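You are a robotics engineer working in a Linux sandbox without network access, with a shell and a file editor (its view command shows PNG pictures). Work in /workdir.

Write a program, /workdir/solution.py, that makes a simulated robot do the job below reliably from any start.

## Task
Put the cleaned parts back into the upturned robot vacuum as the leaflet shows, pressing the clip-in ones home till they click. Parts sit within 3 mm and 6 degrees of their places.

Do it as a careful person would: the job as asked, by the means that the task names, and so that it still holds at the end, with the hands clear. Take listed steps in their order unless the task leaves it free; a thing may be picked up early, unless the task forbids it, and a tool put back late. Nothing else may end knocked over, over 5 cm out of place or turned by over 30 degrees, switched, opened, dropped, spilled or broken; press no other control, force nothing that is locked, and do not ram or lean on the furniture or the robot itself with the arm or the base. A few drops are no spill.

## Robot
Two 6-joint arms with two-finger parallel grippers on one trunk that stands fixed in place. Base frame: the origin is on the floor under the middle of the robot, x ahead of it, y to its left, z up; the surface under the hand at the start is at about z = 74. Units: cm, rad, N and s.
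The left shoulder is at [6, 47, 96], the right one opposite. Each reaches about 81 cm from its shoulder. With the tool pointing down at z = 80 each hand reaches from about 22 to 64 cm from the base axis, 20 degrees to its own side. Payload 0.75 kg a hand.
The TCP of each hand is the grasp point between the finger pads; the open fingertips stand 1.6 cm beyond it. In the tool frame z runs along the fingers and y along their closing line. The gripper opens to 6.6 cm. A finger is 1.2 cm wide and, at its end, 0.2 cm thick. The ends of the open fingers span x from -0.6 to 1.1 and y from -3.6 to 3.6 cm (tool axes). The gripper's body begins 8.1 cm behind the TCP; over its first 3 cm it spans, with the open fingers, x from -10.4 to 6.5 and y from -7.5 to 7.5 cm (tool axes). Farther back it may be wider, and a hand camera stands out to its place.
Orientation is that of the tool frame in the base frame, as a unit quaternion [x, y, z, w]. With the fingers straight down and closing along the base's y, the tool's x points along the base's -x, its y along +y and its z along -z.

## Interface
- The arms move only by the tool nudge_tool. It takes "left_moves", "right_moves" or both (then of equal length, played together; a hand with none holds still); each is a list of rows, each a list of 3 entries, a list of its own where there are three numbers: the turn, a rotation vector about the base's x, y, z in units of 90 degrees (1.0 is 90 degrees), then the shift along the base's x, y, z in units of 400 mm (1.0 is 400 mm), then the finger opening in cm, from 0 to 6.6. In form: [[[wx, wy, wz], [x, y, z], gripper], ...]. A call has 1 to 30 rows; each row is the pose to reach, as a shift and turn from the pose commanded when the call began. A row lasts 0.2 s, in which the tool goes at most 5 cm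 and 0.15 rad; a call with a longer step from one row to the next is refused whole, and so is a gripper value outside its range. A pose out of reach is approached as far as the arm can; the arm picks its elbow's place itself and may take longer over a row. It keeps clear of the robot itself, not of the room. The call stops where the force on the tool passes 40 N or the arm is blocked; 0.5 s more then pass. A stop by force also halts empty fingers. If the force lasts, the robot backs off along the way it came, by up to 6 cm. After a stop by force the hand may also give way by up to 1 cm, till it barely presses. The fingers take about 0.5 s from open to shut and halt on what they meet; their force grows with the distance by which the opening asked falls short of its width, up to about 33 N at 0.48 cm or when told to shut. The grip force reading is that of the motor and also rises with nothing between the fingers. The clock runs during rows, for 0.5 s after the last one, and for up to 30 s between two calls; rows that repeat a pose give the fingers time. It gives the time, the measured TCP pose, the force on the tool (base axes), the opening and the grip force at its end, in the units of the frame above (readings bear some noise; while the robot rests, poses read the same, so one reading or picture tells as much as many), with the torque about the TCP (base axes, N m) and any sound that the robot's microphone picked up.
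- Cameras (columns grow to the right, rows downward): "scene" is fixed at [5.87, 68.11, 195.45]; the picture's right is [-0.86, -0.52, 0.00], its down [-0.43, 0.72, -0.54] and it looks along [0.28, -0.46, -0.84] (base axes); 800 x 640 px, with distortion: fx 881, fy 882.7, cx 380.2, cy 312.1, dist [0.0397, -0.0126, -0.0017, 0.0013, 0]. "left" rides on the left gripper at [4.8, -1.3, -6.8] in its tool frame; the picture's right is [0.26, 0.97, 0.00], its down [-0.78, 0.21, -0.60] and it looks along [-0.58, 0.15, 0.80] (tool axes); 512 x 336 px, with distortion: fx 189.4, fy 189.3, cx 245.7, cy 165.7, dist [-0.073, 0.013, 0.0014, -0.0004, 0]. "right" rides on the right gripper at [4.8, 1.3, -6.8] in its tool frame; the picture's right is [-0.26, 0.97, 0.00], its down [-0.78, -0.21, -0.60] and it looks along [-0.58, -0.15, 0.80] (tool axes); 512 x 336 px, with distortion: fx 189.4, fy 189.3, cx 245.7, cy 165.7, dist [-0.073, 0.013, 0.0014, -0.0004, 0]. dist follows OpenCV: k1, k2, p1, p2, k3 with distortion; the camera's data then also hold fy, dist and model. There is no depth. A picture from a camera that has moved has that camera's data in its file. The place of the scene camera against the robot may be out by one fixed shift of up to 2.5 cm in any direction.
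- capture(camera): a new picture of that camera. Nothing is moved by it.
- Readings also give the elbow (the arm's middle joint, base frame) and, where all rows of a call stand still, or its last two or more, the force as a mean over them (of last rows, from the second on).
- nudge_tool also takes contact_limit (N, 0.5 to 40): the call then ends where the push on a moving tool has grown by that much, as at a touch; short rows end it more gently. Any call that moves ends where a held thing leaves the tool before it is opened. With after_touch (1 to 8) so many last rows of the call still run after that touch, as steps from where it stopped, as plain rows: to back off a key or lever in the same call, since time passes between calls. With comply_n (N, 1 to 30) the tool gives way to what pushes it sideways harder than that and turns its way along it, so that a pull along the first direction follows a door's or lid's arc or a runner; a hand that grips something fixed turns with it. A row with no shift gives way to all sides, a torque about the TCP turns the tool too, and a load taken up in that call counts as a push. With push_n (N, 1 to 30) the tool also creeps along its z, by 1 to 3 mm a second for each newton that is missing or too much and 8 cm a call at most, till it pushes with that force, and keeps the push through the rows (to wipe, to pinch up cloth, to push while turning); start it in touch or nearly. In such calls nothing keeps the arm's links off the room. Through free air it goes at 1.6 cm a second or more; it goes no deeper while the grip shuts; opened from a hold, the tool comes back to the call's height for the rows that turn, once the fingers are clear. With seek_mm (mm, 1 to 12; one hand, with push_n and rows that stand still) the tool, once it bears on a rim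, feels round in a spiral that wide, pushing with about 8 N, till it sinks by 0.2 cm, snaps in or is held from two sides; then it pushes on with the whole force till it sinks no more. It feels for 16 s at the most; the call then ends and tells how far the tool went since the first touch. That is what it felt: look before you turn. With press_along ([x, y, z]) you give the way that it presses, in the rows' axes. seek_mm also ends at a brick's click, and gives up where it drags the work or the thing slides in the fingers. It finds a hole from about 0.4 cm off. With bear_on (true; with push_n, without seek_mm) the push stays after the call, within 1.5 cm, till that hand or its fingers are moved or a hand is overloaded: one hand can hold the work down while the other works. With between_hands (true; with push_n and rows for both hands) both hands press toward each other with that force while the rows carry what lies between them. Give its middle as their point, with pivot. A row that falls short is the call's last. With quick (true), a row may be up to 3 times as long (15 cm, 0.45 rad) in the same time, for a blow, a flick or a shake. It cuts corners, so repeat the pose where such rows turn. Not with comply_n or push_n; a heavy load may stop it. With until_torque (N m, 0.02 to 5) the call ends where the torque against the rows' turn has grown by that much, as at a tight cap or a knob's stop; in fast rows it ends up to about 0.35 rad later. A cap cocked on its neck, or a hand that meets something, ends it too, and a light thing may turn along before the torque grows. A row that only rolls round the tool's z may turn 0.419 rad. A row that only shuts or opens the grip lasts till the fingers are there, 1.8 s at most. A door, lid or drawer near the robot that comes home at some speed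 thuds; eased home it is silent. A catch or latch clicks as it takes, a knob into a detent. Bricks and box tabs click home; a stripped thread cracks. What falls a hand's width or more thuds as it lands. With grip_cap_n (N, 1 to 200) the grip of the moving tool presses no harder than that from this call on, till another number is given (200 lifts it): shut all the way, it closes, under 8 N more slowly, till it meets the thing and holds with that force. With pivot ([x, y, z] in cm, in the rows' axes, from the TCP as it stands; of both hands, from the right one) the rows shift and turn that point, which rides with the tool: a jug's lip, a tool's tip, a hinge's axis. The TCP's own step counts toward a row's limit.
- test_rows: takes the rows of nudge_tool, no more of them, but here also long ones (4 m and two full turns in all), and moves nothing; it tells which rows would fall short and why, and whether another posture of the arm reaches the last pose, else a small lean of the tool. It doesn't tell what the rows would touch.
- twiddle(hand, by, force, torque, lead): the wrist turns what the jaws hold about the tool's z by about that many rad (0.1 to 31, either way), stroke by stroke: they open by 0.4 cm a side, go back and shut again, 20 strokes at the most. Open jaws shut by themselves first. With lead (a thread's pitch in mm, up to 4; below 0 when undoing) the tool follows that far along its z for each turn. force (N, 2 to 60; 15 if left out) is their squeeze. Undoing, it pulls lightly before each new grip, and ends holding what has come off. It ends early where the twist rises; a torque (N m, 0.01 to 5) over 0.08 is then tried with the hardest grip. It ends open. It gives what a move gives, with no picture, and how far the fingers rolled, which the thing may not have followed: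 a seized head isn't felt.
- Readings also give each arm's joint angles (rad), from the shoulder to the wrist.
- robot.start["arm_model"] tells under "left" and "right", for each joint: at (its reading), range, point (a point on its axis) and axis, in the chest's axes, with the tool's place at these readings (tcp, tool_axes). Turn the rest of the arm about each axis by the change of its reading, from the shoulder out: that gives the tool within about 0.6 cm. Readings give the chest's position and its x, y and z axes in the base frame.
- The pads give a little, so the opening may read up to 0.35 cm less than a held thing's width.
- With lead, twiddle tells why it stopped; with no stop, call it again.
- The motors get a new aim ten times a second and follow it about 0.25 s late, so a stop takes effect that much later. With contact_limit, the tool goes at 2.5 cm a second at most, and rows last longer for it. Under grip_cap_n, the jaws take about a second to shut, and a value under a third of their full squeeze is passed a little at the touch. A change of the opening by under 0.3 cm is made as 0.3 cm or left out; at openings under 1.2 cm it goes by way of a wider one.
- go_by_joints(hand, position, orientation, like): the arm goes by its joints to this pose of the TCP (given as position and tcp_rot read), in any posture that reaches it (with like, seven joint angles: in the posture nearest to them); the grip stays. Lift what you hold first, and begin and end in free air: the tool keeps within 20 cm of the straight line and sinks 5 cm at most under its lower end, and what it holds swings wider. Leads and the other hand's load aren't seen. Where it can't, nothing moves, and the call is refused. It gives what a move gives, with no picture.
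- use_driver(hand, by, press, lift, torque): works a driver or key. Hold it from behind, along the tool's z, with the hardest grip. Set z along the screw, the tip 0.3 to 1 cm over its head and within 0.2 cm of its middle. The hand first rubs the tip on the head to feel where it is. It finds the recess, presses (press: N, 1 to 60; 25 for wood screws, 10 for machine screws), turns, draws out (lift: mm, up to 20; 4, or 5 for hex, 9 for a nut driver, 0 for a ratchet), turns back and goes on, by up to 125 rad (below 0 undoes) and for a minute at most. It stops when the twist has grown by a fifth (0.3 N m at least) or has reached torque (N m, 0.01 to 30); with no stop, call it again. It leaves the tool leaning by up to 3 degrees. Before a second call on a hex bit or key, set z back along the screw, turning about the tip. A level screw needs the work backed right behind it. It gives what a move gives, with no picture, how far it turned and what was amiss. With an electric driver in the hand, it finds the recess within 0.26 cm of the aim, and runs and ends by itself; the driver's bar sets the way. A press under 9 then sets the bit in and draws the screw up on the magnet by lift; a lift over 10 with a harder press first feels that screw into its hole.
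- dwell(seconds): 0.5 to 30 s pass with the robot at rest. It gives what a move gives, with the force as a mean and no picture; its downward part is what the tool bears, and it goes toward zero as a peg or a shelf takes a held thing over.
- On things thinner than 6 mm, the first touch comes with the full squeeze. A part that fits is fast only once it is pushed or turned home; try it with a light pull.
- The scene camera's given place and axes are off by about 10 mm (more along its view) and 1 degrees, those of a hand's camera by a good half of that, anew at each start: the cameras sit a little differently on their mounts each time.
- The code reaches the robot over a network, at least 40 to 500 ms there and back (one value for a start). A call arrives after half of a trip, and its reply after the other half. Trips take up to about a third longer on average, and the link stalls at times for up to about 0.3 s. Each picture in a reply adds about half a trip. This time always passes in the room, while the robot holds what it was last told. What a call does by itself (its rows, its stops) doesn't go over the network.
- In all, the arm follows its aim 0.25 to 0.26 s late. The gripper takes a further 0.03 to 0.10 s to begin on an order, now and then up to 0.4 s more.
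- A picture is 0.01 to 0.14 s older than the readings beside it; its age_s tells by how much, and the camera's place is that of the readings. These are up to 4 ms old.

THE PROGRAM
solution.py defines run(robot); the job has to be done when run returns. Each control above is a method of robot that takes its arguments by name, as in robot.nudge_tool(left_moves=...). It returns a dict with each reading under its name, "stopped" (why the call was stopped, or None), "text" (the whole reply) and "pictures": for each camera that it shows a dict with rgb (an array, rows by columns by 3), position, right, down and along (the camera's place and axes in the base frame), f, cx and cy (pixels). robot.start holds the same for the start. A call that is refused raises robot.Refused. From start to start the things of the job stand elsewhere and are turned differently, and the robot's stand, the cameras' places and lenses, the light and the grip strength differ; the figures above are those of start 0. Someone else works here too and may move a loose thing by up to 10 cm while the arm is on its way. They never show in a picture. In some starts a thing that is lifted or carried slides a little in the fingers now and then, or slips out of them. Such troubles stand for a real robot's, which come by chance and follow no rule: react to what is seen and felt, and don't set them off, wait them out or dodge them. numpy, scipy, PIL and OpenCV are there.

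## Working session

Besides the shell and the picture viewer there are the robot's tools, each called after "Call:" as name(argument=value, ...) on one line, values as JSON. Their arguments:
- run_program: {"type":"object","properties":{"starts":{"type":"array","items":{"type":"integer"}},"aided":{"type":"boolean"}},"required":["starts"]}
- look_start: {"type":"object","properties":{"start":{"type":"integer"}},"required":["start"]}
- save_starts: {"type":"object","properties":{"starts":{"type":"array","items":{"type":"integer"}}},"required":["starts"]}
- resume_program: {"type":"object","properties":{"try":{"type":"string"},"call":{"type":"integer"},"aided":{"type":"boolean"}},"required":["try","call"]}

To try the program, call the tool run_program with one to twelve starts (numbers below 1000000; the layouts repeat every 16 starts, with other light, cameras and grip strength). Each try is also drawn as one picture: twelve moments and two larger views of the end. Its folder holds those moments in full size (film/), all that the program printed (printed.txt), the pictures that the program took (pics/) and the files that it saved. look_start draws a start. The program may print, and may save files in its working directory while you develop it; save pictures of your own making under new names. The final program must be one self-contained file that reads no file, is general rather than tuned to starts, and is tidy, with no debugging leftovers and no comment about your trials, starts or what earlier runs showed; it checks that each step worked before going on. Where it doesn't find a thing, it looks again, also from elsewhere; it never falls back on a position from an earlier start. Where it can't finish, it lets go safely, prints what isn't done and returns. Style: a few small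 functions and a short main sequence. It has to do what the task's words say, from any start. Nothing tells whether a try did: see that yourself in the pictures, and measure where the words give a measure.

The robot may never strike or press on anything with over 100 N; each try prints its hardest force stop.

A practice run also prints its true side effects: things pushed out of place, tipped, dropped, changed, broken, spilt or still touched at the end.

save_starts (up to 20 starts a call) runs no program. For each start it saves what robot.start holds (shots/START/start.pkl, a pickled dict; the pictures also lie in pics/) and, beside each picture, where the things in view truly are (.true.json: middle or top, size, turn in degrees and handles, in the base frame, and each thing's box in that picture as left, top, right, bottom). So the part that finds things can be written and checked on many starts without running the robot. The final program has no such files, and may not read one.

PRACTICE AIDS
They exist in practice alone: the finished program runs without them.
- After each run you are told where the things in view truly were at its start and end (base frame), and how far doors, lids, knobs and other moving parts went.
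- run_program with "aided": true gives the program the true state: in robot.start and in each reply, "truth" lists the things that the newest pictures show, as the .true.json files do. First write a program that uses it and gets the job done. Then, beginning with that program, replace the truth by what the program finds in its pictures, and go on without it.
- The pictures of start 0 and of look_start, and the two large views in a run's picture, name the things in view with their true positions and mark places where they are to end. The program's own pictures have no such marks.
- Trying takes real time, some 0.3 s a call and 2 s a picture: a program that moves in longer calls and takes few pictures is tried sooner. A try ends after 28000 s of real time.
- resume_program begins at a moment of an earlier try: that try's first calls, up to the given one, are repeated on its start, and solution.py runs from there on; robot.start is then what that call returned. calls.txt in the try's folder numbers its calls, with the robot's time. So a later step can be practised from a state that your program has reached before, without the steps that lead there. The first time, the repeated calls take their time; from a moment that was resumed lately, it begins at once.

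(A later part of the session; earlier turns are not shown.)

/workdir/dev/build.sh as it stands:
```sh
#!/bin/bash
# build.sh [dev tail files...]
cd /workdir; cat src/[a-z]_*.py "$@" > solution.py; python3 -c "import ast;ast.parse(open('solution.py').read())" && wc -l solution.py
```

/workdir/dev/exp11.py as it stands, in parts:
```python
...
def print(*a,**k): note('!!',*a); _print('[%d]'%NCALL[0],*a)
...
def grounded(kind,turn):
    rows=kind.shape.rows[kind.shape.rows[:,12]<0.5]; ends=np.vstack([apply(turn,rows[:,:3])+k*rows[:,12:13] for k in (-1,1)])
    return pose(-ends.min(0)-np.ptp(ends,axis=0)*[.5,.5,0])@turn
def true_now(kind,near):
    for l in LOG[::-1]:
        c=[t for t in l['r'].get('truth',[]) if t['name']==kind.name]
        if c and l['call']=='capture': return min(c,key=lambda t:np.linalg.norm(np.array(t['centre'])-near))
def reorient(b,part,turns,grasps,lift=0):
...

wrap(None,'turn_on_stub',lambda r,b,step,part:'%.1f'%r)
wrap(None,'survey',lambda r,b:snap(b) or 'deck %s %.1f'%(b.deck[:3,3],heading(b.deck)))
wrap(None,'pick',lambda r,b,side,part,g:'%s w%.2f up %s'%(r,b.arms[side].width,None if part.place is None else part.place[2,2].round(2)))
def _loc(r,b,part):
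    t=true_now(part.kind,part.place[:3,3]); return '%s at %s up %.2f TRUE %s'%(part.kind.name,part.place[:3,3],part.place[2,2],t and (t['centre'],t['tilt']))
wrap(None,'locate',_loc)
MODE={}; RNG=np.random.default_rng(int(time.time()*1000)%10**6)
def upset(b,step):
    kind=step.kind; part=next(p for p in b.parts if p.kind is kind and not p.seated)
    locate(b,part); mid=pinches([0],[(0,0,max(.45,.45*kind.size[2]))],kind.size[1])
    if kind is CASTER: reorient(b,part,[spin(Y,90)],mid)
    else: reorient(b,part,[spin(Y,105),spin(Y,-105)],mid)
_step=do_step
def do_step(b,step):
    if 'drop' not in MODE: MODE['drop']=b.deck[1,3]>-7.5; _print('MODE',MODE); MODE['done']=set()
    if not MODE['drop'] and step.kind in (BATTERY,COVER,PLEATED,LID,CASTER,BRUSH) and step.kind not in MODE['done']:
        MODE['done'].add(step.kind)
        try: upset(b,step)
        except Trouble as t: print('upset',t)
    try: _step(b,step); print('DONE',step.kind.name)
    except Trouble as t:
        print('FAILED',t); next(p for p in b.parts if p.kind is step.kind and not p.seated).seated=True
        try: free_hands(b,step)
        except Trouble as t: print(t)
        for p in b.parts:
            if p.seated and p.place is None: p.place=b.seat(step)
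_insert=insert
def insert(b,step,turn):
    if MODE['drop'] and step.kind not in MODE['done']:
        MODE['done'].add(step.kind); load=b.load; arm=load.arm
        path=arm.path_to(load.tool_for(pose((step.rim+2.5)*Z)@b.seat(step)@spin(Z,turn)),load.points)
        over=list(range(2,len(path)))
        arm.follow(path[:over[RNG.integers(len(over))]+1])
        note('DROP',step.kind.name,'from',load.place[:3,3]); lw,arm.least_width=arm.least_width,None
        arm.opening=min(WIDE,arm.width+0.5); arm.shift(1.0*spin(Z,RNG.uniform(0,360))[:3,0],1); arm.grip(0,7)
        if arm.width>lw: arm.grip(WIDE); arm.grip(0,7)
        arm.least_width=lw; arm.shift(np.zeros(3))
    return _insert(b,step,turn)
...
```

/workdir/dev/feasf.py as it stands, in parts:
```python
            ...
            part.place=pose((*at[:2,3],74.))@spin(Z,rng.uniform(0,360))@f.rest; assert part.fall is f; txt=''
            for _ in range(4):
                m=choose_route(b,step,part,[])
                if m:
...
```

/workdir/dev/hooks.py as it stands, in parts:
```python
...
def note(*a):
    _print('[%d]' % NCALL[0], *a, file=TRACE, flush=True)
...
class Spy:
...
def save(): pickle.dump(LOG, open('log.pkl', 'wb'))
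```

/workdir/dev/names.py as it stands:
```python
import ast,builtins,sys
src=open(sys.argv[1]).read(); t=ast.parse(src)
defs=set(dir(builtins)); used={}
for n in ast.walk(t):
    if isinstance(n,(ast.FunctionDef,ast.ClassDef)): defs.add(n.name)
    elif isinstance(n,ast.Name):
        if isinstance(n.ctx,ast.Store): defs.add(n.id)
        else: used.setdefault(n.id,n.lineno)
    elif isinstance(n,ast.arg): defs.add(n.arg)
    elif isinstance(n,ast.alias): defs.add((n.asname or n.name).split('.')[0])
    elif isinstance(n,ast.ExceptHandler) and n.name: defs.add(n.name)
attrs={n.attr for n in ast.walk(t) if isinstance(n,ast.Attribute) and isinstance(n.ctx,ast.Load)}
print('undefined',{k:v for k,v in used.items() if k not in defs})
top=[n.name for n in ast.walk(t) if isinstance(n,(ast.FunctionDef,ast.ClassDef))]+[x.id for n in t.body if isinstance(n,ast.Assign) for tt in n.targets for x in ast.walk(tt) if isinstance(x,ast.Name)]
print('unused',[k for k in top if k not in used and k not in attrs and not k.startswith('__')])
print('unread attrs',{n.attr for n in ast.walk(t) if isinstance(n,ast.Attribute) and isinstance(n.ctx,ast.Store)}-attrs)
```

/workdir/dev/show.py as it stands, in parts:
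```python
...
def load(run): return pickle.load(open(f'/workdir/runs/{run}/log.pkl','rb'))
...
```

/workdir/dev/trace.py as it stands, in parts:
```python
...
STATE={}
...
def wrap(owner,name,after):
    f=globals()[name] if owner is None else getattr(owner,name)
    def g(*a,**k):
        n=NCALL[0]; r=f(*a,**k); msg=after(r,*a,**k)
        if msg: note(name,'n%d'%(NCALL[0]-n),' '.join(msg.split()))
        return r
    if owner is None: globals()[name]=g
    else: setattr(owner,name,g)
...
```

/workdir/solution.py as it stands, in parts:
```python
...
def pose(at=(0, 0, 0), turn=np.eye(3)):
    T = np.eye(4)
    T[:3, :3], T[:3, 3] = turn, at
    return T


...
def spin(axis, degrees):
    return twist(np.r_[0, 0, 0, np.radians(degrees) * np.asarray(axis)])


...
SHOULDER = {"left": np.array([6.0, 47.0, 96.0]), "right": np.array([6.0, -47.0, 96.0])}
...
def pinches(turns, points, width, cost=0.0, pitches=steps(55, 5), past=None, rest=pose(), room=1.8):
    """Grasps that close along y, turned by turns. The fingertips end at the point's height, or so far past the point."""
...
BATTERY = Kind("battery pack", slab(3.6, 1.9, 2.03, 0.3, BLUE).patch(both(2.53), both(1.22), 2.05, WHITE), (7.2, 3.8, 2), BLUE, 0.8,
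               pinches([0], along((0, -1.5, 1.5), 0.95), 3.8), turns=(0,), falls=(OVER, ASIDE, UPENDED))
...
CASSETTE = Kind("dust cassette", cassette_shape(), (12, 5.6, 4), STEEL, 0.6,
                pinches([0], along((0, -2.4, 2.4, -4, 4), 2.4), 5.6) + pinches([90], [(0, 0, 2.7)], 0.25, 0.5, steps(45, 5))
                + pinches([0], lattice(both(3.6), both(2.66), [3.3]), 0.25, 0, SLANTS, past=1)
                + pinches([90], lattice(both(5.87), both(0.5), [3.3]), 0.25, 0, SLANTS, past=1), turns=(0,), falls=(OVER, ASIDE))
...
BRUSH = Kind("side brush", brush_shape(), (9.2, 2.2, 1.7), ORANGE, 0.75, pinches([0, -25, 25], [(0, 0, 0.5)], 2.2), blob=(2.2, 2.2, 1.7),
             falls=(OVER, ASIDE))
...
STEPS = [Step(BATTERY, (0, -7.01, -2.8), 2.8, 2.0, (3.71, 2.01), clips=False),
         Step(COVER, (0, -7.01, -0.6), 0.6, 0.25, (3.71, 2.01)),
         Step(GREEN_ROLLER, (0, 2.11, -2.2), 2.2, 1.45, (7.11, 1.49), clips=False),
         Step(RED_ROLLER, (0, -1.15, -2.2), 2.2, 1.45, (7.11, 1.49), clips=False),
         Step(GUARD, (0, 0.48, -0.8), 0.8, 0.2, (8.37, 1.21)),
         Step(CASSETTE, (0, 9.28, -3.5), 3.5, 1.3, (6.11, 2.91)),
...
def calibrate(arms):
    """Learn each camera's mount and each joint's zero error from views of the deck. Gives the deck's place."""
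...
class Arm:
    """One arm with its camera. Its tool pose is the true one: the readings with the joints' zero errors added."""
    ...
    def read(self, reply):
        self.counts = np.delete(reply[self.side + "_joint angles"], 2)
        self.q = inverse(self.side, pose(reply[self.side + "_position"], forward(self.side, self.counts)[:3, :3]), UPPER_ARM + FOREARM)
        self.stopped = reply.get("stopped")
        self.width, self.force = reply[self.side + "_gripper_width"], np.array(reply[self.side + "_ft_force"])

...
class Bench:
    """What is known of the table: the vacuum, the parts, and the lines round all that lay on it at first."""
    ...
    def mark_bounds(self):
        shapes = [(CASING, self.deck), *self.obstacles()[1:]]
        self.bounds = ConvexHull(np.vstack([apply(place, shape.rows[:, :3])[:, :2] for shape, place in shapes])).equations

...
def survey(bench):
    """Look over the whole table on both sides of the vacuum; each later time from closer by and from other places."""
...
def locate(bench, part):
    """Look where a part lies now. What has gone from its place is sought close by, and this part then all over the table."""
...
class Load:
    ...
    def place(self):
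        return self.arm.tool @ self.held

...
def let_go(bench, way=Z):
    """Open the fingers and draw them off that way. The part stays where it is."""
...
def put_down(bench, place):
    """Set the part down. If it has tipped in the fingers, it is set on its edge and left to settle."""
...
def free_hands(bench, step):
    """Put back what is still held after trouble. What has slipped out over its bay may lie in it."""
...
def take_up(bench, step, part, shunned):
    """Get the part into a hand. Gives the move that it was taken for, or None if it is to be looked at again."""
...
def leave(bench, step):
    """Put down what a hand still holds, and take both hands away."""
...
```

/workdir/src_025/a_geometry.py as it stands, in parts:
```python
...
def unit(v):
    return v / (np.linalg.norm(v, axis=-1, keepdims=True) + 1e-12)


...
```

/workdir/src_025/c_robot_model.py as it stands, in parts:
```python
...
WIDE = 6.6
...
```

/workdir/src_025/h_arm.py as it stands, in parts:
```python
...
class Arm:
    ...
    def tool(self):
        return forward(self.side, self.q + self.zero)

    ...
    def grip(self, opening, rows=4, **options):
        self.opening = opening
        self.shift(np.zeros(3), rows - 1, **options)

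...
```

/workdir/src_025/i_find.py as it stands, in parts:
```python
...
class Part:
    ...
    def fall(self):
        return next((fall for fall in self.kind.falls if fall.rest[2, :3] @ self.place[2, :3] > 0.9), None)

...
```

```bash
cd /workdir; python3 - <<'E'
s=open('dev/exp11.py').read()
head=s[:s.index("wrap(None,'turn_on_stub'")]
tail='''
wrap(None,'pick',lambda r,b,side,part,g:'%s w%.2f up %s'%(r,b.arms[side].width,None if part.place is None else part.place[2,2].round(2)))
def _loc(r,b,part):
    t=true_now(part.kind,part.place[:3,3]); return '%s at %s up %.2f TRUE %s'%(part.kind.name,part.place[:3,3],part.place[2,2],t and (t['centre'],t['tilt']))
wrap(None,'locate',_loc)
def trial(b,part):
    kind=part.kind; step=next(s for s in STEPS if s.kind is kind); ups=[]
    try:
        locate(b,part); H=kind.size[2]; mid=pinches([0],[(0,0,max(.45,.45*H))],kind.size[1])
        if kind is CASSETTE: reorient(b,part,[spin(X,90),spin(X,-90)],pinches([90],[(0,0,2.7)],.25))
        if kind is BRUSH: reorient(b,part,[spin(X,54),spin(X,-54)],mid,0.9)
        if kind is BATTERY:
            reorient(b,part,[spin(Y,90)],mid); locate(b,part)
            R=grounded(kind,pose((0,0,0),spin(Y,90*np.sign(-part.place[2,0]))[:3,:3]))
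            reorient(b,part,[spin(X,90),spin(X,-90)],pinches([90],[(0,0,4.2)],2.0,rest=R))
        sh=[]
        for _ in range(5):
            locate(b,part); t=true_now(kind,part.place[:3,3]); ups.append((round(float(part.place[2,2]),1),t and t['tilt']))
            if not part.fall: break
            m=take_up(b,step,part,sh)
            if m is not None: put_down(b,m[2]); sh.pop()
    except Trouble as t:
        print(kind.name,t)
        try: free_hands(b,step)
        except Trouble as t: print(t); b.load and let_go(b)
    print('RESULT',kind.name,ups)
def _run(robot):
    b=Bench([Arm(robot,s) for s in SHOULDER]); b.deck=b.home=calibrate(b.arms.values()); survey(b); b.mark_bounds()
    for part in [b.parts[-1],b.parts[-2],b.parts[0],b.parts[5]]: trial(b,part)
    leave(b,STEPS[0])
def run(robot):
    try: _run(Spy(robot))
    except Exception: note(traceback.format_exc()); _print('CRASH')
    finally: save(); note('END cpu',time.process_time())
'''
open('dev/exp12.py','w').write(head+tail)
E
dev/build.sh dev/hooks.py dev/trace.py dev/exp12.py; python3 dev/names.py solution.py
```

```text
2080 solution.py
undefined {}
unused ['run', 'run']
unread attrs {'n'}
```

Call:
run_program(starts=[12,2,3], aided=true)

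```text
start 12: the program ran to its end; ended at 666 s after 448 calls; force stops 0; side effects: none; picture: runs/026_start12/film.png
truly, at the start (base frame, cm): robot vacuum middle [48.5, -10.4, 77.9], turned -90.0 degrees; battery pack middle [35.8, 9.8, 75.0], turned 11.0 degrees; brush roller middle [32.7, -40.5, 75.4], turned -87.0 degrees; brush roller middle [39.3, -43.3, 75.4], turned -91.0 degrees; foam filter middle [45.5, -56.7, 74.6], turned -83.0 degrees; pleated filter middle [42.3, -66.7, 74.7], turned 74.0 degrees; battery cover middle [36.1, 23.2, 74.5], turned -163.0 degrees; drive wheel unit middle [47.2, 35.1, 75.6], turned 112.0 degrees; drive wheel unit middle [51.3, 11.3, 75.6], turned -48.0 degrees; swivel caster middle [54.3, 24.9, 75.7], turned 4.0 degrees; side brush middle [62.9, 15.0, 74.8], turned -170.0 degrees; side brush middle [61.3, 22.9, 74.8], turned 125.0 degrees; roller guard middle [49.2, -40.1, 75.2], turned -72.0 degrees; dust cassette middle [60.3, -35.6, 76.0], turned -85.0 degrees; cassette lid middle [71.9, -58.5, 74.5], turned 62.0 degrees
truly, at the end (base frame, cm): robot vacuum middle [48.5, -10.4, 77.9], turned -90.0 degrees; battery pack middle [39.2, 15.9, 75.0], turned 147.0 degrees; brush roller middle [32.7, -40.5, 75.4], turned -87.0 degrees; brush roller middle [39.3, -43.3, 75.4], turned -91.0 degrees; foam filter middle [45.5, -56.7, 74.6], turned -83.0 degrees; pleated filter middle [42.3, -66.7, 74.7], turned 74.0 degrees; battery cover middle [36.1, 23.2, 74.5], turned -163.0 degrees; drive wheel unit middle [47.2, 35.1, 75.6], turned 112.0 degrees; drive wheel unit middle [51.3, 11.3, 75.6], turned -48.0 degrees; swivel caster middle [54.3, 24.9, 75.7], turned 4.0 degrees; side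 brush middle [62.9, 15.0, 74.8], turned -170.0 degrees; side brush middle [61.3, 22.9, 74.8], turned 125.0 degrees; roller guard middle [49.2, -40.1, 75.2], turned -72.0 degrees; dust cassette middle [58.8, -54.4, 76.0], turned -120.0 degrees; cassette lid middle [71.9, -58.5, 74.5], turned 62.0 degrees
[96] side brush no route to upset it
[96] RESULT side brush []
[98] side brush no route to upset it
[98] RESULT side brush []
[266] RESULT battery pack [(0.0, 90), (1.0, 0)]
[446] dust cassette a part is no longer in the fingers
[446] RESULT dust cassette [(-0.0, 90), (-1.0, 180), (-1.0, 177)]

start 2: the program ran to its end; ended at 472 s after 294 calls; force stops 0; side effects: none; picture: runs/026_start2/film.png
truly, at the start (base frame, cm): robot vacuum middle [45.1, 3.0, 77.9], turned -90.0 degrees; battery pack middle [31.4, 45.4, 75.0], turned 106.0 degrees; brush roller middle [33.7, -30.8, 75.4], turned 111.0 degrees; brush roller middle [26.7, -4.6, 75.4], turned -90.0 degrees; foam filter middle [31.6, -44.2, 74.6], turned -115.0 degrees; pleated filter middle [35.8, -18.8, 74.7], turned -26.0 degrees; battery cover middle [46.1, 48.0, 74.5], turned 136.0 degrees; drive wheel unit middle [38.1, 22.9, 75.6], turned -94.0 degrees; drive wheel unit middle [38.1, 33.8, 75.6], turned 28.0 degrees; swivel caster middle [29.2, 26.2, 75.7], turned -122.0 degrees; side brush middle [58.2, 37.6, 74.8], turned 87.0 degrees; side brush middle [56.3, 26.7, 74.8], turned -149.0 degrees; roller guard middle [45.0, -22.7, 75.2], turned -91.0 degrees; dust cassette middle [63.1, -20.5, 76.0], turned 26.0 degrees; cassette lid middle [60.9, -37.3, 74.5], turned 143.0 degrees
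truly, at the end (base frame, cm): robot vacuum middle [45.1, 3.0, 77.9], turned -90.0 degrees; battery pack middle [35.3, 42.7, 75.0], turned 178.0 degrees; brush roller middle [33.7, -30.8, 75.4], turned 111.0 degrees; brush roller middle [26.7, -4.6, 75.4], turned -90.0 degrees; foam filter middle [31.6, -44.2, 74.6], turned -115.0 degrees; pleated filter middle [35.8, -18.8, 74.7], turned -26.0 degrees; battery cover middle [46.1, 48.0, 74.5], turned 136.0 degrees; drive wheel unit middle [38.1, 22.9, 75.6], turned -94.0 degrees; drive wheel unit middle [38.1, 33.8, 75.6], turned 28.0 degrees; swivel caster middle [29.2, 26.2, 75.7], turned -122.0 degrees; side brush middle [46.4, 30.4, 74.8], turned 150.0 degrees; side brush middle [54.6, 37.4, 74.8], turned -163.0 degrees; roller guard middle [45.0, -22.7, 75.2], turned -91.0 degrees; dust cassette middle [63.1, -20.5, 76.0], turned 26.0 degrees; cassette lid middle [60.9, -37.3, 74.5], turned 143.0 degrees
[133] RESULT side brush [(1.0, 0)]
[171] RESULT side brush [(1.0, 0)]
[290] RESULT battery pack [(-0.0, 90), (1.0, 0)]
[293] dust cassette no route to upset it
[293] RESULT dust cassette []

start 3: the program ran to its end; ended at 521 s after 318 calls; force stops 0; side effects: none; picture: runs/026_start3/film.png
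truly, at the start (base frame, cm): robot vacuum middle [40.8, -12.5, 77.9], turned -90.0 degrees; battery pack middle [29.5, 9.7, 75.0], turned -57.0 degrees; brush roller middle [23.2, -37.3, 75.4], turned 95.0 degrees; brush roller middle [29.6, -42.2, 75.4], turned -91.0 degrees; foam filter middle [23.6, -49.1, 74.6], turned 78.0 degrees; pleated filter middle [26.7, -60.6, 74.7], turned -123.0 degrees; battery cover middle [39.5, 38.1, 74.5], turned 119.0 degrees; drive wheel unit middle [40.3, 13.3, 75.6], turned 126.0 degrees; drive wheel unit middle [26.3, 22.4, 75.6], turned -131.0 degrees; swivel caster middle [22.0, 7.4, 75.7], turned -42.0 degrees; side brush middle [51.4, 9.1, 74.8], turned -61.0 degrees; side brush middle [53.4, 26.9, 74.8], turned 80.0 degrees; roller guard middle [42.7, -43.7, 75.2], turned -98.0 degrees; dust cassette middle [57.3, -43.4, 76.0], turned 150.0 degrees; cassette lid middle [46.4, -60.3, 74.5], turned -31.0 degrees; leaflet middle [69.8, 17.1, 87.3], turned -89.0 degrees
truly, at the end (base frame, cm): robot vacuum middle [40.8, -12.5, 77.9], turned -90.0 degrees; battery pack middle [51.0, 20.1, 75.0], turned -25.0 degrees; brush roller middle [23.2, -37.3, 75.4], turned 95.0 degrees; brush roller middle [29.6, -42.2, 75.4], turned -91.0 degrees; foam filter middle [23.6, -49.1, 74.6], turned 78.0 degrees; pleated filter middle [26.7, -60.6, 74.7], turned -123.0 degrees; battery cover middle [39.5, 38.1, 74.5], turned 119.0 degrees; drive wheel unit middle [40.3, 13.3, 75.6], turned 126.0 degrees; side brush middle [43.0, 26.5, 74.8], turned 180.0 degrees; roller guard middle [42.7, -43.7, 75.2], turned -98.0 degrees; dust cassette middle [57.3, -43.4, 76.0], turned 150.0 degrees; cassette lid middle [46.4, -60.3, 74.5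], turned -31.0 degrees
[133] RESULT side brush [(1.0, 0)]
[168] RESULT side brush [(1.0, 0)]
[314] RESULT battery pack [(-0.0, 90), (1.0, 0)]
[317] dust cassette no route to upset it
[317] RESULT dust cassette []
```

```bash
cd /workdir; grep -n -A60 "locate.*dust cassette" runs/026_start12/trace.txt | cut -c1-200 | head -70; python3 - <<'E'
s=open('dev/exp12.py').read()
s=s.replace("if kind is BRUSH: reorient(b,part,[spin(X,54),spin(X,-54)],mid,0.9)","""if kind is BRUSH:
            for _ in range(3):
                STATE['old']=True
                try: reorient(b,part,[spin(X,56),spin(X,-56)],mid,1.5)
                finally: STATE['old']=False
                locate(b,part)
                if part.fall: break""")
s=s.replace("def trial(b,part):","""_lg=let_go
def let_go(b,way=Z):
    if STATE.get('old'):
        arm=b.load.arm; arm.least_width=None; arm.grip(WIDE,4); way=unit(-arm.tool[:3,2]+Z)
    return _lg(b,way)
def trial(b,part):""")
s=s.replace("[b.parts[-1],b.parts[-2],b.parts[0],b.parts[5]]","[b.parts[-1],b.parts[-2]]*2")
open('dev/exp12.py','w').write(s)
E
dev/build.sh dev/hooks.py dev/trace.py dev/exp12.py
```

```text
44:[269] locate n3 dust cassette at [ 60.48 -35.72 73.68] up 1.00 TRUE ([60.3, -35.6, 76.0], 0)
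45-[269] UPSET dust cassette 2 right -5 -5
46-[282] approach n11 [-0.11 -0.02 -0.1 ] rot [-0.3 1.2 -0.7]
47-[287] lower n5 above 0.01 off [-0.02 0.02] rot [-0.1 0.7 -0.6] F [-5.1 -1. 1.4]
48-[290] check n0 q0.80 w0.10 held [0.01 0.03 -0.02] [-0.0 -0.7 0.1]
49-[290] pick n21 True w0.10 up None
50-[293] check n0 q0.94 w0.10 held [0.07 0.03 0.61] [-0.0 -0.8 -0.0]
51-[300] approach n7 [-0.06 -0.01 -0.09] rot [-0. 0.6 0.2]
52-[307] lower n7 above 0.06 off [0.01 0. ] rot [0. 0.6 0.2] F [ 8.6 -1.6 -0.2]
53-[310] UPSET dust cassette 1 right -40 50
54-[318] approach n6 [-0.09 -0.01 0.06] rot [-0.1 -1. -0. ]
55-[325] lower n7 above -0.27 off [-0.19 -0.04] rot [ 0.2 -0.6 -0.1] F [-6.2 2.8 1.9]
56-[328] check n0 q0.96 w0.10 held [-0.28 0.01 0.12] [-0.1 -0.2 -0.2]
57-[328] pick n18 True w0.10 up None
58-[331] check n0 q1.10 w0.10 held [-0.28 0.01 0.12] [-0.1 -0.2 -0.2]
59-[337] approach n6 [ 0.06 -0.11 0.08] rot [0.1 0.1 0. ]
60-[341] lower n4 above 0.06 off [0.02 0.16] rot [-0. -0.5 -0.5] F [ 2.4 -0.8 1.3]
61:[347] locate n3 dust cassette at [ 58.04 -56.45 76.53] up -0.00 TRUE ([58.8, -54.6, 76.8], 90)
62-[347] choose_route n0 dust cassette right w4.0 tilt -1/50 turn None from [ 58. -56.] to [ 59. -54.]
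63-[355] approach n6 [-0.02 0. 0.13] rot [ 0.4 1.1 -0.1]
64-[362] lower n7 above -0.05 off [-0.08 0.03] rot [ 0.2 0.3 -0.1] F [-1.9 0.3 1.7]
65-[365] check n0 q0.98 w3.91 held [1.6 -0.0 -0.77] [0.1 -0.4 -0.1]
66-[365] pick n18 True w3.91 up None
67-[367] check n0 q0.87 w3.91 held [1.6 -0.0 -0.77] [0.1 -0.4 -0.1]
68-[380] approach n13 [-0. -0.04 0.15] rot [ 1. -0.5 -0.6]
69-[383] lower n3 above 0.78 off [ 0.06 -0.01] rot [ 1.1 -1. -0.4] F [-1.8 0.3 7.6]
70:[388] locate n2 dust cassette at [ 60.13 -55.26 77.91] up -1.00 TRUE ([60.0, -55.3, 76.0], 180)
71-[388] choose_route n0 dust cassette right w5.6 tilt -5/-5 turn None from [ 60. -55.] to [ 59. -55.]
72-[395] approach n5 [-0.04 -0.01 0.1 ] rot [ 0.1 -0.2 -0. ]
73-[402] lower n7 above 0.02 off [-0. -0.02] rot [ 0.2 -0.2 -0. ] F [-0.5 0.1 0.9]
74-[405] check n0 q1.16 w5.54 held [0.12 -0.01 -0.03] [-0.8 0.3 0.3]
75-[405] pick n17 True w5.54 up None
76-[408] check n0 q1.48 w5.54 held [0.32 -0.0 -0.06] [-0.8 -0.0 0.3]
77-[414] approach n6 [-0.01 0.02 0.14] rot [ 0. -0.2 -0. ]
78-[422] lower n8 above 0.07 off [ 0.01 -0.01] rot [-0.1 -0.4 0. ] F [-5.2 -0.4 10. ]
79:[427] locate n2 dust cassette at [ 59.01 -54.72 77.82] up -1.00 TRUE ([58.9, -54.9, 80.2], 177)
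80-[427] choose_route n0 dust cassette right w5.6 tilt -50/55 turn None from [ 59. -55.] to [ 61. -55.]
81-[436] approach n6 [-0.01 -0.02 0.15] rot [0. 0. 0.]
82-[444] lower n8 above -0.00 off [ 0.09 -0.08] rot [ 0. -0.1 0.1] F [-4.9 2.8 1.8]
83-[446] !! dust cassette a part is no longer in the fingers
84-[446] !! RESULT dust cassette [(-0.0, 90), (-1.0, 180), (-1.0, 177)]
85-[448] END cpu 18.828930942
2091 solution.py
```

Call:
run_program(starts=[2,3], aided=true)

```text
start 2: the program ran to its end; ended at 874 s after 556 calls; force stops 0; side effects: none; picture: runs/027_start2/film.png
truly, at the start (base frame, cm): robot vacuum middle [45.1, 3.0, 77.9], turned -90.0 degrees; battery pack middle [31.4, 45.4, 75.0], turned 106.0 degrees; brush roller middle [33.7, -30.8, 75.4], turned 111.0 degrees; brush roller middle [26.7, -4.6, 75.4], turned -90.0 degrees; foam filter middle [31.6, -44.2, 74.6], turned -115.0 degrees; pleated filter middle [35.8, -18.8, 74.7], turned -26.0 degrees; battery cover middle [46.1, 48.0, 74.5], turned 136.0 degrees; drive wheel unit middle [38.1, 22.9, 75.6], turned -94.0 degrees; drive wheel unit middle [38.1, 33.8, 75.6], turned 28.0 degrees; swivel caster middle [29.2, 26.2, 75.7], turned -122.0 degrees; side brush middle [58.2, 37.6, 74.8], turned 87.0 degrees; side brush middle [56.3, 26.7, 74.8], turned -149.0 degrees; roller guard middle [45.0, -22.7, 75.2], turned -91.0 degrees; dust cassette middle [63.1, -20.5, 76.0], turned 26.0 degrees; cassette lid middle [60.9, -37.3, 74.5], turned 143.0 degrees
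truly, at the end (base frame, cm): robot vacuum middle [45.1, 3.0, 77.9], turned -90.0 degrees; battery pack middle [31.4, 45.4, 75.0], turned 106.0 degrees; brush roller middle [33.7, -30.8, 75.4], turned 111.0 degrees; brush roller middle [26.7, -4.6, 75.4], turned -90.0 degrees; foam filter middle [31.6, -44.2, 74.6], turned -115.0 degrees; pleated filter middle [35.8, -18.8, 74.7], turned -26.0 degrees; battery cover middle [46.1, 48.0, 74.5], turned 136.0 degrees; drive wheel unit middle [38.1, 22.9, 75.6], turned -94.0 degrees; swivel caster middle [29.2, 26.2, 75.7], turned -122.0 degrees; side brush middle [54.8, 38.1, 74.8], turned 1.0 degrees; side brush middle [46.6, 30.6, 74.8], turned -29.0 degrees; roller guard middle [45.0, -22.7, 75.2], turned -91.0 degrees; dust cassette middle [63.1, -20.5, 76.0], turned 26.0 degrees; cassette lid middle [60.9, -37.3, 74.5], turned 143.0 degrees
[207] RESULT side brush [(1.0, 0)]
[322] RESULT side brush [(1.0, 0)]
[433] RESULT side brush [(1.0, 0)]
[555] RESULT side brush [(1.0, 0)]

start 3: the program ran to its end; ended at 835 s after 536 calls; force stops 0; side effects: none; picture: runs/027_start3/film.png
truly, at the start (base frame, cm): robot vacuum middle [40.8, -12.5, 77.9], turned -90.0 degrees; battery pack middle [29.5, 9.7, 75.0], turned -57.0 degrees; brush roller middle [23.2, -37.3, 75.4], turned 95.0 degrees; brush roller middle [29.6, -42.2, 75.4], turned -91.0 degrees; foam filter middle [23.6, -49.1, 74.6], turned 78.0 degrees; pleated filter middle [26.7, -60.6, 74.7], turned -123.0 degrees; battery cover middle [39.5, 38.1, 74.5], turned 119.0 degrees; drive wheel unit middle [40.3, 13.3, 75.6], turned 126.0 degrees; drive wheel unit middle [26.3, 22.4, 75.6], turned -131.0 degrees; swivel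 caster middle [22.0, 7.4, 75.7], turned -42.0 degrees; side brush middle [51.4, 9.1, 74.8], turned -61.0 degrees; side brush middle [53.4, 26.9, 74.8], turned 80.0 degrees; roller guard middle [42.7, -43.7, 75.2], turned -98.0 degrees; dust cassette middle [57.3, -43.4, 76.0], turned 150.0 degrees; cassette lid middle [46.4, -60.3, 74.5], turned -31.0 degrees; leaflet middle [69.8, 17.1, 87.3], turned -89.0 degrees
truly, at the end (base frame, cm): robot vacuum middle [40.8, -12.5, 77.9], turned -90.0 degrees; battery pack middle [29.5, 9.7, 75.0], turned -57.0 degrees; brush roller middle [23.2, -37.3, 75.4], turned 95.0 degrees; brush roller middle [29.6, -42.2, 75.4], turned -91.0 degrees; foam filter middle [23.6, -49.1, 74.6], turned 78.0 degrees; pleated filter middle [26.7, -60.6, 74.7], turned -123.0 degrees; battery cover middle [39.4, 38.5, 74.5], turned 120.0 degrees; drive wheel unit middle [40.3, 13.3, 75.6], turned 126.0 degrees; swivel caster middle [22.0, 7.4, 75.7], turned -42.0 degrees; side brush middle [42.6, 26.8, 74.8], turned 150.0 degrees; side brush middle [37.0, 22.2, 74.8], turned 124.0 degrees; roller guard middle [42.7, -43.7, 75.2], turned -98.0 degrees; dust cassette middle [57.3, -43.4, 76.0], turned 150.0 degrees; cassette lid middle [46.4, -60.3, 74.5], turned -31.0 degrees
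[202] RESULT side brush [(1.0, 0)]
[316] RESULT side brush [(1.0, 0)]
[430] RESULT side brush [(1.0, 0)]
[535] RESULT side brush [(1.0, 0)]
```

```bash
cd /workdir; python3 - <<'E'
s=open('dev/exp12.py').read()
s=s.replace("""try: reorient(b,part,[spin(X,56),spin(X,-56)],mid,1.5)""","""try:
                    if part.fall: reorient(b,part,[spin(X,124),spin(X,-124)],part.fall.grasps,1.0)
                    else: reorient(b,part,[spin(Y,105),spin(Y,-105)],mid)""")
s=s.replace("if part.fall: break","if abs(part.place[2,2])<.3: break").replace("for _ in range(3):\n                STATE","for _ in range(4):\n                STATE")
s=s.replace("arm.grip(WIDE,4); ","")
open('dev/exp12.py','w').write(s)
E
dev/build.sh dev/hooks.py dev/trace.py dev/exp12.py
```

```text
2093 solution.py
```

Call:
run_program(starts=[2,12], aided=true)

```text
start 2: the program ran to its end; ended at 1489 s after 994 calls; force stops 0; side effects: none; picture: runs/028_start2/film.png
truly, at the start (base frame, cm): robot vacuum middle [45.1, 3.0, 77.9], turned -90.0 degrees; battery pack middle [31.4, 45.4, 75.0], turned 106.0 degrees; brush roller middle [33.7, -30.8, 75.4], turned 111.0 degrees; brush roller middle [26.7, -4.6, 75.4], turned -90.0 degrees; foam filter middle [31.6, -44.2, 74.6], turned -115.0 degrees; pleated filter middle [35.8, -18.8, 74.7], turned -26.0 degrees; battery cover middle [46.1, 48.0, 74.5], turned 136.0 degrees; drive wheel unit middle [38.1, 22.9, 75.6], turned -94.0 degrees; drive wheel unit middle [38.1, 33.8, 75.6], turned 28.0 degrees; swivel caster middle [29.2, 26.2, 75.7], turned -122.0 degrees; side brush middle [58.2, 37.6, 74.8], turned 87.0 degrees; side brush middle [56.3, 26.7, 74.8], turned -149.0 degrees; roller guard middle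 [45.0, -22.7, 75.2], turned -91.0 degrees; dust cassette middle [63.1, -20.5, 76.0], turned 26.0 degrees; cassette lid middle [60.9, -37.3, 74.5], turned 143.0 degrees
truly, at the end (base frame, cm): robot vacuum middle [45.1, 3.0, 77.9], turned -90.0 degrees; battery pack middle [31.4, 45.4, 75.0], turned 106.0 degrees; brush roller middle [33.7, -30.8, 75.4], turned 111.0 degrees; brush roller middle [26.7, -4.6, 75.4], turned -90.0 degrees; foam filter middle [31.6, -44.2, 74.6], turned -115.0 degrees; pleated filter middle [35.8, -18.8, 74.7], turned -26.0 degrees; battery cover middle [46.1, 48.0, 74.5], turned 136.0 degrees; drive wheel unit middle [38.1, 22.9, 75.6], turned -94.0 degrees; swivel caster middle [29.2, 26.2, 75.7], turned -122.0 degrees; side brush middle [47.9, 32.2, 74.8], turned 40.0 degrees; side brush middle [57.2, 28.1, 74.8], turned 79.0 degrees; roller guard middle [45.0, -22.7, 75.2], turned -91.0 degrees; dust cassette middle [63.1, -20.5, 76.0], turned 26.0 degrees; cassette lid middle [60.9, -37.3, 74.5], turned 143.0 degrees
[311] RESULT side brush [(-1.0, 180), (-1.0, 179), (1.0, 0)]
[556] RESULT side brush [(-1.0, 180), (-1.0, 178), (1.0, 0)]
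[778] RESULT side brush [(-1.0, 180), (-1.0, 180), (1.0, 0)]
[993] RESULT side brush [(-1.0, 180), (-1.0, 180), (1.0, 0)]

start 12: the program ran to its end; ended at 184 s after 104 calls; force stops 0; side effects: none; picture: runs/028_start12/film.png
truly, at the start (base frame, cm): robot vacuum middle [48.5, -10.4, 77.9], turned -90.0 degrees; battery pack middle [35.8, 9.8, 75.0], turned 11.0 degrees; brush roller middle [32.7, -40.5, 75.4], turned -87.0 degrees; brush roller middle [39.3, -43.3, 75.4], turned -91.0 degrees; foam filter middle [45.5, -56.7, 74.6], turned -83.0 degrees; pleated filter middle [42.3, -66.7, 74.7], turned 74.0 degrees; battery cover middle [36.1, 23.2, 74.5], turned -163.0 degrees; drive wheel unit middle [47.2, 35.1, 75.6], turned 112.0 degrees; drive wheel unit middle [51.3, 11.3, 75.6], turned -48.0 degrees; swivel caster middle [54.3, 24.9, 75.7], turned 4.0 degrees; side brush middle [62.9, 15.0, 74.8], turned -170.0 degrees; side brush middle [61.3, 22.9, 74.8], turned 125.0 degrees; roller guard middle [49.2, -40.1, 75.2], turned -72.0 degrees; dust cassette middle [60.3, -35.6, 76.0], turned -85.0 degrees; cassette lid middle [71.9, -58.5, 74.5], turned 62.0 degrees
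truly, at the end (base frame, cm): robot vacuum middle [48.5, -10.4, 77.9], turned -90.0 degrees; battery pack middle [35.8, 9.8, 75.0], turned 11.0 degrees; brush roller middle [32.7, -40.5, 75.4], turned -87.0 degrees; brush roller middle [39.3, -43.3, 75.4], turned -91.0 degrees; foam filter middle [45.5, -56.7, 74.6], turned -83.0 degrees; pleated filter middle [42.3, -66.7, 74.7], turned 74.0 degrees; battery cover middle [36.1, 23.2, 74.5], turned -163.0 degrees; drive wheel unit middle [47.2, 35.1, 75.6], turned 112.0 degrees; drive wheel unit middle [51.3, 11.3, 75.6], turned -48.0 degrees; swivel caster middle [54.3, 24.9, 75.7], turned 4.0 degrees; side brush middle [62.9, 15.0, 74.8], turned -170.0 degrees; side brush middle [61.3, 22.9, 74.8], turned 125.0 degrees; roller guard middle [49.2, -40.1, 75.2], turned -72.0 degrees; dust cassette middle [60.3, -35.6, 76.0], turned -85.0 degrees; cassette lid middle [71.9, -58.5, 74.5], turned 62.0 degrees
[96] side brush no route to upset it
[96] RESULT side brush []
[98] side brush no route to upset it
[98] RESULT side brush []
[100] side brush no route to upset it
[100] RESULT side brush []
[102] side brush no route to upset it
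[102] RESULT side brush []
```

```bash
cd /workdir; dev/build.sh; python3 dev/names.py solution.py; cat src/a_geometry.py src/c_robot_model.py src/f_calibrate.py; awk 'length>150' solution.py | wc -l; grep -n -i "truth\|open(\|trial\|debug\|start [0-9]" solution.py; cp solution.py dev/final_b.py; cp -r src src_029; md5sum solution.py
```

```text
1923 solution.py
undefined {}
unused ['run']
unread attrs set()
"""Put the cleaned parts back into the upturned robot vacuum, in the leaflet's order.

Lengths are in cm and poses are 4 x 4 matrices. Everything is found by fitting edge models to the pictures.
"""
import cv2
import numpy as np
from scipy.optimize import least_squares
from scipy.spatial import ConvexHull

X, Y, Z = np.eye(3)


class Trouble(Exception):
    """A step did not work out."""


# ---------------------------------------------------------------- poses

def unit(v):
    return v / (np.linalg.norm(v, axis=-1, keepdims=True) + 1e-12)


def pose(at=(0, 0, 0), turn=np.eye(3)):
    T = np.eye(4)
    T[:3, :3], T[:3, 3] = turn, at
    return T


def twist(x):
    return pose(x[:3], cv2.Rodrigues(np.array(x[3:], float))[0])


def untwist(T):
    R = T[:3, :3]
    sine = np.array([R[2, 1] - R[1, 2], R[0, 2] - R[2, 0], R[1, 0] - R[0, 1]]) / 2
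    angle = np.arctan2(np.linalg.norm(sine), (np.trace(R) - 1) / 2)
    return np.r_[T[:3, 3], unit(sine) * angle if angle < 3 else cv2.Rodrigues(R.copy())[0][:, 0]]


def spin(axis, degrees):
    return twist(np.r_[0, 0, 0, np.radians(degrees) * np.asarray(axis)])


def inv(T):
    return pose(-T[:3, :3].T @ T[:3, 3], T[:3, :3].T)


def apply(T, points):
    return np.asarray(points) @ T[:3, :3].T + T[:3, 3]


def raised(T, height):
    return pose(height * Z) @ T


def turned(T, degrees, pivot=np.zeros(3)):
    """The pose turned about the vertical through a point of its own."""
    return pose(apply(T, pivot)) @ spin(Z, degrees) @ pose(-apply(T, pivot)) @ T


def apart(A, B):
    """Distance and angle (degrees) between two poses."""
    x = untwist(inv(A) @ B)
    return np.linalg.norm(x[:3]), np.degrees(np.linalg.norm(x[3:]))


def heading(T):
    return np.degrees(np.arctan2(T[1, 0], T[0, 0]))


def loose(shift, turn, T=np.eye(4)):
    """Information matrix of a pose T that may be off by so many cm and degrees, along the axes that T is given in."""
    axes = np.kron(np.eye(2), T[:3, :3])
    return axes.T @ np.diag(1 / np.r_[np.broadcast_to(shift, 3), np.radians(np.broadcast_to(turn, 3))] ** 2) @ axes


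def hinged(shift, turn, T):
    """Like loose, but the turns are about the origin of the frame that T is given in."""
    lever = np.eye(6)
    lever[:3, 3:] = np.cross(T[:3, 3] @ T[:3, :3], np.eye(3)).T
    return lever.T @ loose(shift, turn, T) @ lever


def lying(T, shift=1.0, turn=8.0):
    """The information matrix for a thing that lies on a level surface of known height."""
    return loose((shift, shift, 0.15), (0.7, 0.7, turn), T)


def both(half, middle=0.0):
    return middle - half, middle + half


def lattice(xs, ys, zs):
    return np.stack(np.meshgrid(xs, ys, zs, indexing="ij"), -1).reshape(-1, 3).astype(float)


def steps(half, step):
    return np.arange(-half, half + step / 2, step)


# ---------------------------------------------------------------- the robot's build

SHOULDER = {"left": np.array([6.0, 47.0, 96.0]), "right": np.array([6.0, -47.0, 96.0])}
MIRROR = {"left": -1, "right": 1}
UPPER_ARM, FOREARM, HAND, BEND = 30.58, 30.0, 19.97, 0.196
TIP = 1.6                       # the fingertips stand this far beyond the TCP
WIDE = 6.6
DOWN = pose(turn=np.diag([-1.0, 1.0, -1.0]))


def about(axis, angle):
    """Rotation matrices about y (1) or z (2) for an array of angles."""
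    R, i, j = np.zeros(np.shape(angle) + (3, 3)), (axis + 1) % 3, (axis + 2) % 3
    R[..., axis, axis], R[..., i, i], R[..., j, j] = 1, np.cos(angle), np.cos(angle)
    R[..., j, i], R[..., i, j] = np.sin(angle), -np.sin(angle)
    return R


def links(side, q):
    """Elbow, wrist and tool pose for joint angles (one set or many)."""
    s, (waist, shoulder, elbow, roll, wrist, turn) = MIRROR[side], np.moveaxis(q, -1, 0)
    base = about(2, s * waist)
    forearm = base @ about(1, shoulder + elbow)
    knee = SHOULDER[side] + UPPER_ARM * (base @ about(1, shoulder + BEND))[..., 2]
    centre = knee + FOREARM * forearm[..., 2]
    T = np.zeros(np.shape(waist) + (4, 4))
    T[..., :3, :3] = forearm @ about(2, s * roll) @ about(1, wrist) @ about(2, s * turn)
    T[..., :3, 3], T[..., 3, 3] = centre + HAND * T[..., :3, 2], 1
    return knee, centre, T


def forward(side, q):
    return links(side, q)[2]


def inverse(side, T, reach=60.0):
    """Joint angles for tool poses (one or many), elbow up and wrist bent down. What is too far is drawn in."""
    w = T[..., :3, 3] - HAND * T[..., :3, 2] - SHOULDER[side]
    far = np.clip(np.linalg.norm(w, axis=-1), 5, reach)
    waist, slope = np.arctan2(w[..., 1], w[..., 0]), np.arctan2(np.hypot(w[..., 0], w[..., 1]), w[..., 2])
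    upper = slope - np.arccos(np.clip((UPPER_ARM ** 2 + far ** 2 - FOREARM ** 2) / (2 * UPPER_ARM * far), -1, 1))
    lower = slope + np.arccos(np.clip((FOREARM ** 2 + far ** 2 - UPPER_ARM ** 2) / (2 * FOREARM * far), -1, 1))
    M, s = np.swapaxes(about(2, waist) @ about(1, lower), -1, -2) @ T[..., :3, :3], MIRROR[side]
    return np.stack([s * waist, upper - BEND, lower - upper + BEND, s * np.arctan2(M[..., 1, 2], M[..., 0, 2]),
                     np.arccos(np.clip(M[..., 2, 2], -1, 1)), s * np.arctan2(M[..., 2, 1], -M[..., 2, 0])], -1)


def jacobian(side, q):
    """Shift and turn of the tool, in the base's axes, for each radian of each joint."""
    here, moved = forward(side, q), forward(side, q + 1e-5 * np.eye(6))
    return np.array([np.r_[(T - here)[:3, 3], untwist(T @ inv(here))[3:]] for T in moved]).T * 1e5


def nominal_mount(side):
    s = MIRROR[side]
    u, _, v = np.linalg.svd(np.array([[-0.26 * s, 0.97, 0], [-0.78, -0.21 * s, -0.6], [-0.58, -0.15 * s, 0.8]]).T)
    return pose([4.8, 1.3 * s, -6.8], u @ v)


def finger_edges(opening):
    """The edges of the fingertips, by which a hand camera learns where it sits."""
    shape, h = Shape(0.2), opening / 2
    for k in (-1, 1):
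        a, b, c, d = np.array([(-0.16, h, TIP), (0.82, h, TIP), (-0.16, h + 0.19, TIP), (0.82, h + 0.19, TIP)]) * [1, k, 1]
        A, B, C, D = np.array([(-1.57, h + 0.38, -2.4), (1.62, h + 0.38, -2.4),
                               (-0.7, h + 1.26, -0.9), (1.32, h + 1.26, -0.9)]) * [1, k, 1]
        outer, near, far = unit(np.cross([d - c, B - b, A - a], [D - c, D - b, C - a]))
        inner, outer, near, far = -k * Y, outer * np.sign(outer[1] * k), near * np.sign(near[0]), -far * np.sign(far[0])
        for u, v, n1, n2, kind in [(a, b, inner, Z, ROUND), (a, A, inner, far, ROUND), (d, D, outer, near, ROUND),
                                   (b, B, inner, near, SOLID), (c, C, outer, far, ROUND)]:
            shape.line(u, v, n1, n2, 0, kind, BLACK)
        tip = np.array([a, b, c, d])
        shape.hull(np.r_[tip, tip + 1.8 * (np.array([A, B, C, D]) - tip)], 0.06)
    return shape


def finger_lumps(opening):
    """What the fingers hide from the hand camera."""
    shape = Shape()
    blade = [(-0.25, 0, TIP), (0.77, 0, TIP), (-0.25, 0.2, TIP), (0.77, 0.2, TIP),
             (-2.9, 0.4, -6), (2.2, 0.6, -6), (1.75, 2.2, -3), (-1.95, 2.2, -3), (-1.65, 0.35, -2.4)]
    root = [(1.75, 0.4, -1.9), (1.75, 2.2, -1.9), (2.35, 0.4, -3.5), (2.95, 2.3, -3.5), (2.35, 0.4, -7),
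            (2.95, 2.3, -7), (-2.25, 0.4, -7), (-2.25, 2.3, -7), (-2.25, 2.2, -2)]
    for k in (-1, 1):
        for points in (blade, root):
            shape.hull((np.array(points) + [0, opening / 2, 0]) * [1, k, 1])
    return shape


# ---------------------------------------------------------------- calibration

MOUNT_PLAY = loose((0.6, 0.6, 0.8), 0.5)
JOINT_PLAY = np.radians([1.2, 0.7, 0.7, 2.5, 1.2, 2.5])


def fit_mount(side, shots):
    """Where a hand camera sits on its gripper, from pictures of the fingers: the pose and its information."""
    shifts = lattice(steps(2.0, 0.2), steps(1.6, 0.2), steps(2.4, 0.3))
    shots = [(picture, finger_edges(opening)) for picture, opening in shots]
    for picture, _ in shots:
        picture.place, picture.blocks = nominal_mount(side), []
    score = np.mean([picture.sweep(shape, pose(), shifts, 7) for picture, shape in shots], axis=0)
    score -= 0.003 * (shifts ** 2 @ np.diag(MOUNT_PLAY)[:3])
    best = []
    for _ in range(5):
        start = shifts[score.argmax()]
        score[np.linalg.norm(shifts - start, axis=1) < 0.5] = 0
        best.append([picture.fit(shape, pose(), MOUNT_PLAY, (), (8, 5, 3, 2), pose(start)) for picture, shape in shots])
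    fits = max(best, key=lambda fits: sum(fit.quality for fit in fits))
    if np.mean([fit.quality for fit in fits]) < 0.45:
        raise Trouble(f"the {side} camera does not show its fingers")
    info = sum(fit.info for fit in fits) + MOUNT_PLAY
    off = np.linalg.solve(info, sum((fit.info + MOUNT_PLAY) @ untwist(fit.place) for fit in fits))
    return inv(twist(off)) @ nominal_mount(side), info


def whitener(info, shift, turn):
    """A matrix that scales a pose's error to its standard deviations, with a floor under them."""
    return np.linalg.cholesky(np.linalg.inv(np.linalg.inv(info + loose(30, 60)) + np.linalg.inv(loose(shift, turn)))).T


def fit_arms(mounts, views, deck):
    """The joints' zero errors, the cameras' mounts and the deck's place that explain all views of the deck.

    A view is (side, joint readings, the deck as the camera has it, that fit's information)."""
    sides = list(mounts)
    scales = [whitener(info, 0.03, 0.08) for *_, info in views]
    holds = [whitener(mounts[side][1], 0.04, 0.15) for side in sides]

    def unpack(x):
        arms = {side: (x[4 + 12 * k:][:6], inv(twist(x[10 + 12 * k:][:6])) @ mounts[side][0]) for k, side in enumerate(sides)}
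        return arms, deck @ twist(np.r_[x[:3], 0, 0, x[3]])

    def errors(x):
        arms, place = unpack(x)
        seen = [scale @ untwist(inv(T) @ inv(forward(side, q + arms[side][0]) @ arms[side][1]) @ place)
                for (side, q, T, _), scale in zip(views, scales)]
        seen = [e / (1 + (e @ e) / 40) ** 0.4 for e in seen]
        held = [np.r_[x[4 + 12 * k:][:6] / JOINT_PLAY, hold @ x[10 + 12 * k:][:6]] for k, hold in enumerate(holds)]
        return np.concatenate(seen + held + [x[:4] / [5, 5, 0.15, 0.2]])

    found = least_squares(errors, np.zeros(4 + 12 * len(sides)), x_scale="jac")
    return *unpack(found.x), np.linalg.norm(found.fun[:6 * len(views)].reshape(-1, 6), axis=1)


def find_deck(arm):
    """Look ahead of the robot for the vacuum, from more places and for more turns if need be."""
    for turns in (steps(15, 5), steps(180, 6)):
        for x, y in ((42, -4), (52, -4), (42, 10), (42, -18)):
            arm.travel(arm.facing((x, y, TABLE + DECK_HEIGHT), 32, pitch=5 if x < 50 else 20))
            picture = arm.look()
            guess = pose((x, y, TABLE + DECK_HEIGHT)) @ spin(Z, -90)
            fit = picture.search(DECK, guess, loose(2, 5), 16, turns, tries=6)
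            fit = picture.fit(DECK, fit.place, loose(2, 5), (), (8, 5, 3, 2))
            if fit.quality > 0.6 and fit.amount > 100:
                return pose((*fit.place[:2, 3], TABLE + DECK_HEIGHT)) @ spin(Z, heading(fit.place))
    raise Trouble("the vacuum is nowhere to be seen")


def calibrate(arms):
    """Learn each camera's mount and each joint's zero error from views of the deck. Gives the deck's place."""
    mounts, views, deck = {}, [], None
    for arm in arms:
        shots = []
        for opening in (WIDE, 4.4, 2.2):
            arm.grip(opening, 3)
            shots.append((arm.look(), arm.width))
        mounts[arm.side] = fit_mount(arm.side, shots)
        arm.mount = mounts[arm.side][0]
        arm.park()
    for arm in arms:
        deck = find_deck(arm) if deck is None else deck
        target = deck[:3, 3] + 4 * unit((SHOULDER[arm.side] - deck[:3, 3]) * [1, 1, 0])
        for roll, pitch, turn in ((0, 0, 0), (20, 25, -60), (-20, 10, -125), (0, -15, -30), (-20, 25, 60), (20, 10, 125), (0, 35, 20)):
            choices = [arm.facing(target, far, roll, pitch + more, turn) for more in (0, 10, 20, 30) for far in (22, 27)]
            choices = [T for T in choices if strain(arm.side, T) < 7 and apply(T, TIP * Z)[2] > CRUISE - 3]
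            if choices:
                arm.travel(choices[0])
                picture = arm.look()
                fit = picture.search(DECK, deck, loose(2, 5), 5, steps(8, 4))
                fit = picture.fit(DECK, fit.place, loose(2, 5), (), (6, 4, 3, 2))
                if fit.quality > 0.55:
                    views.append((arm.side, arm.q, inv(picture.place) @ fit.place, fit.info))
        arm.park()
    found, deck, errors = fit_arms(mounts, views, deck)
    for arm in arms:
        arm.zero, arm.mount = found[arm.side]
        if sum(view[0] == arm.side and error < 5 for view, error in zip(views, errors)) < 3:
            raise Trouble(f"the {arm.side} arm could not be calibrated")
    return deck
0
5d0ca29340ded75e3e7a7f9a77971088  solution.py
```

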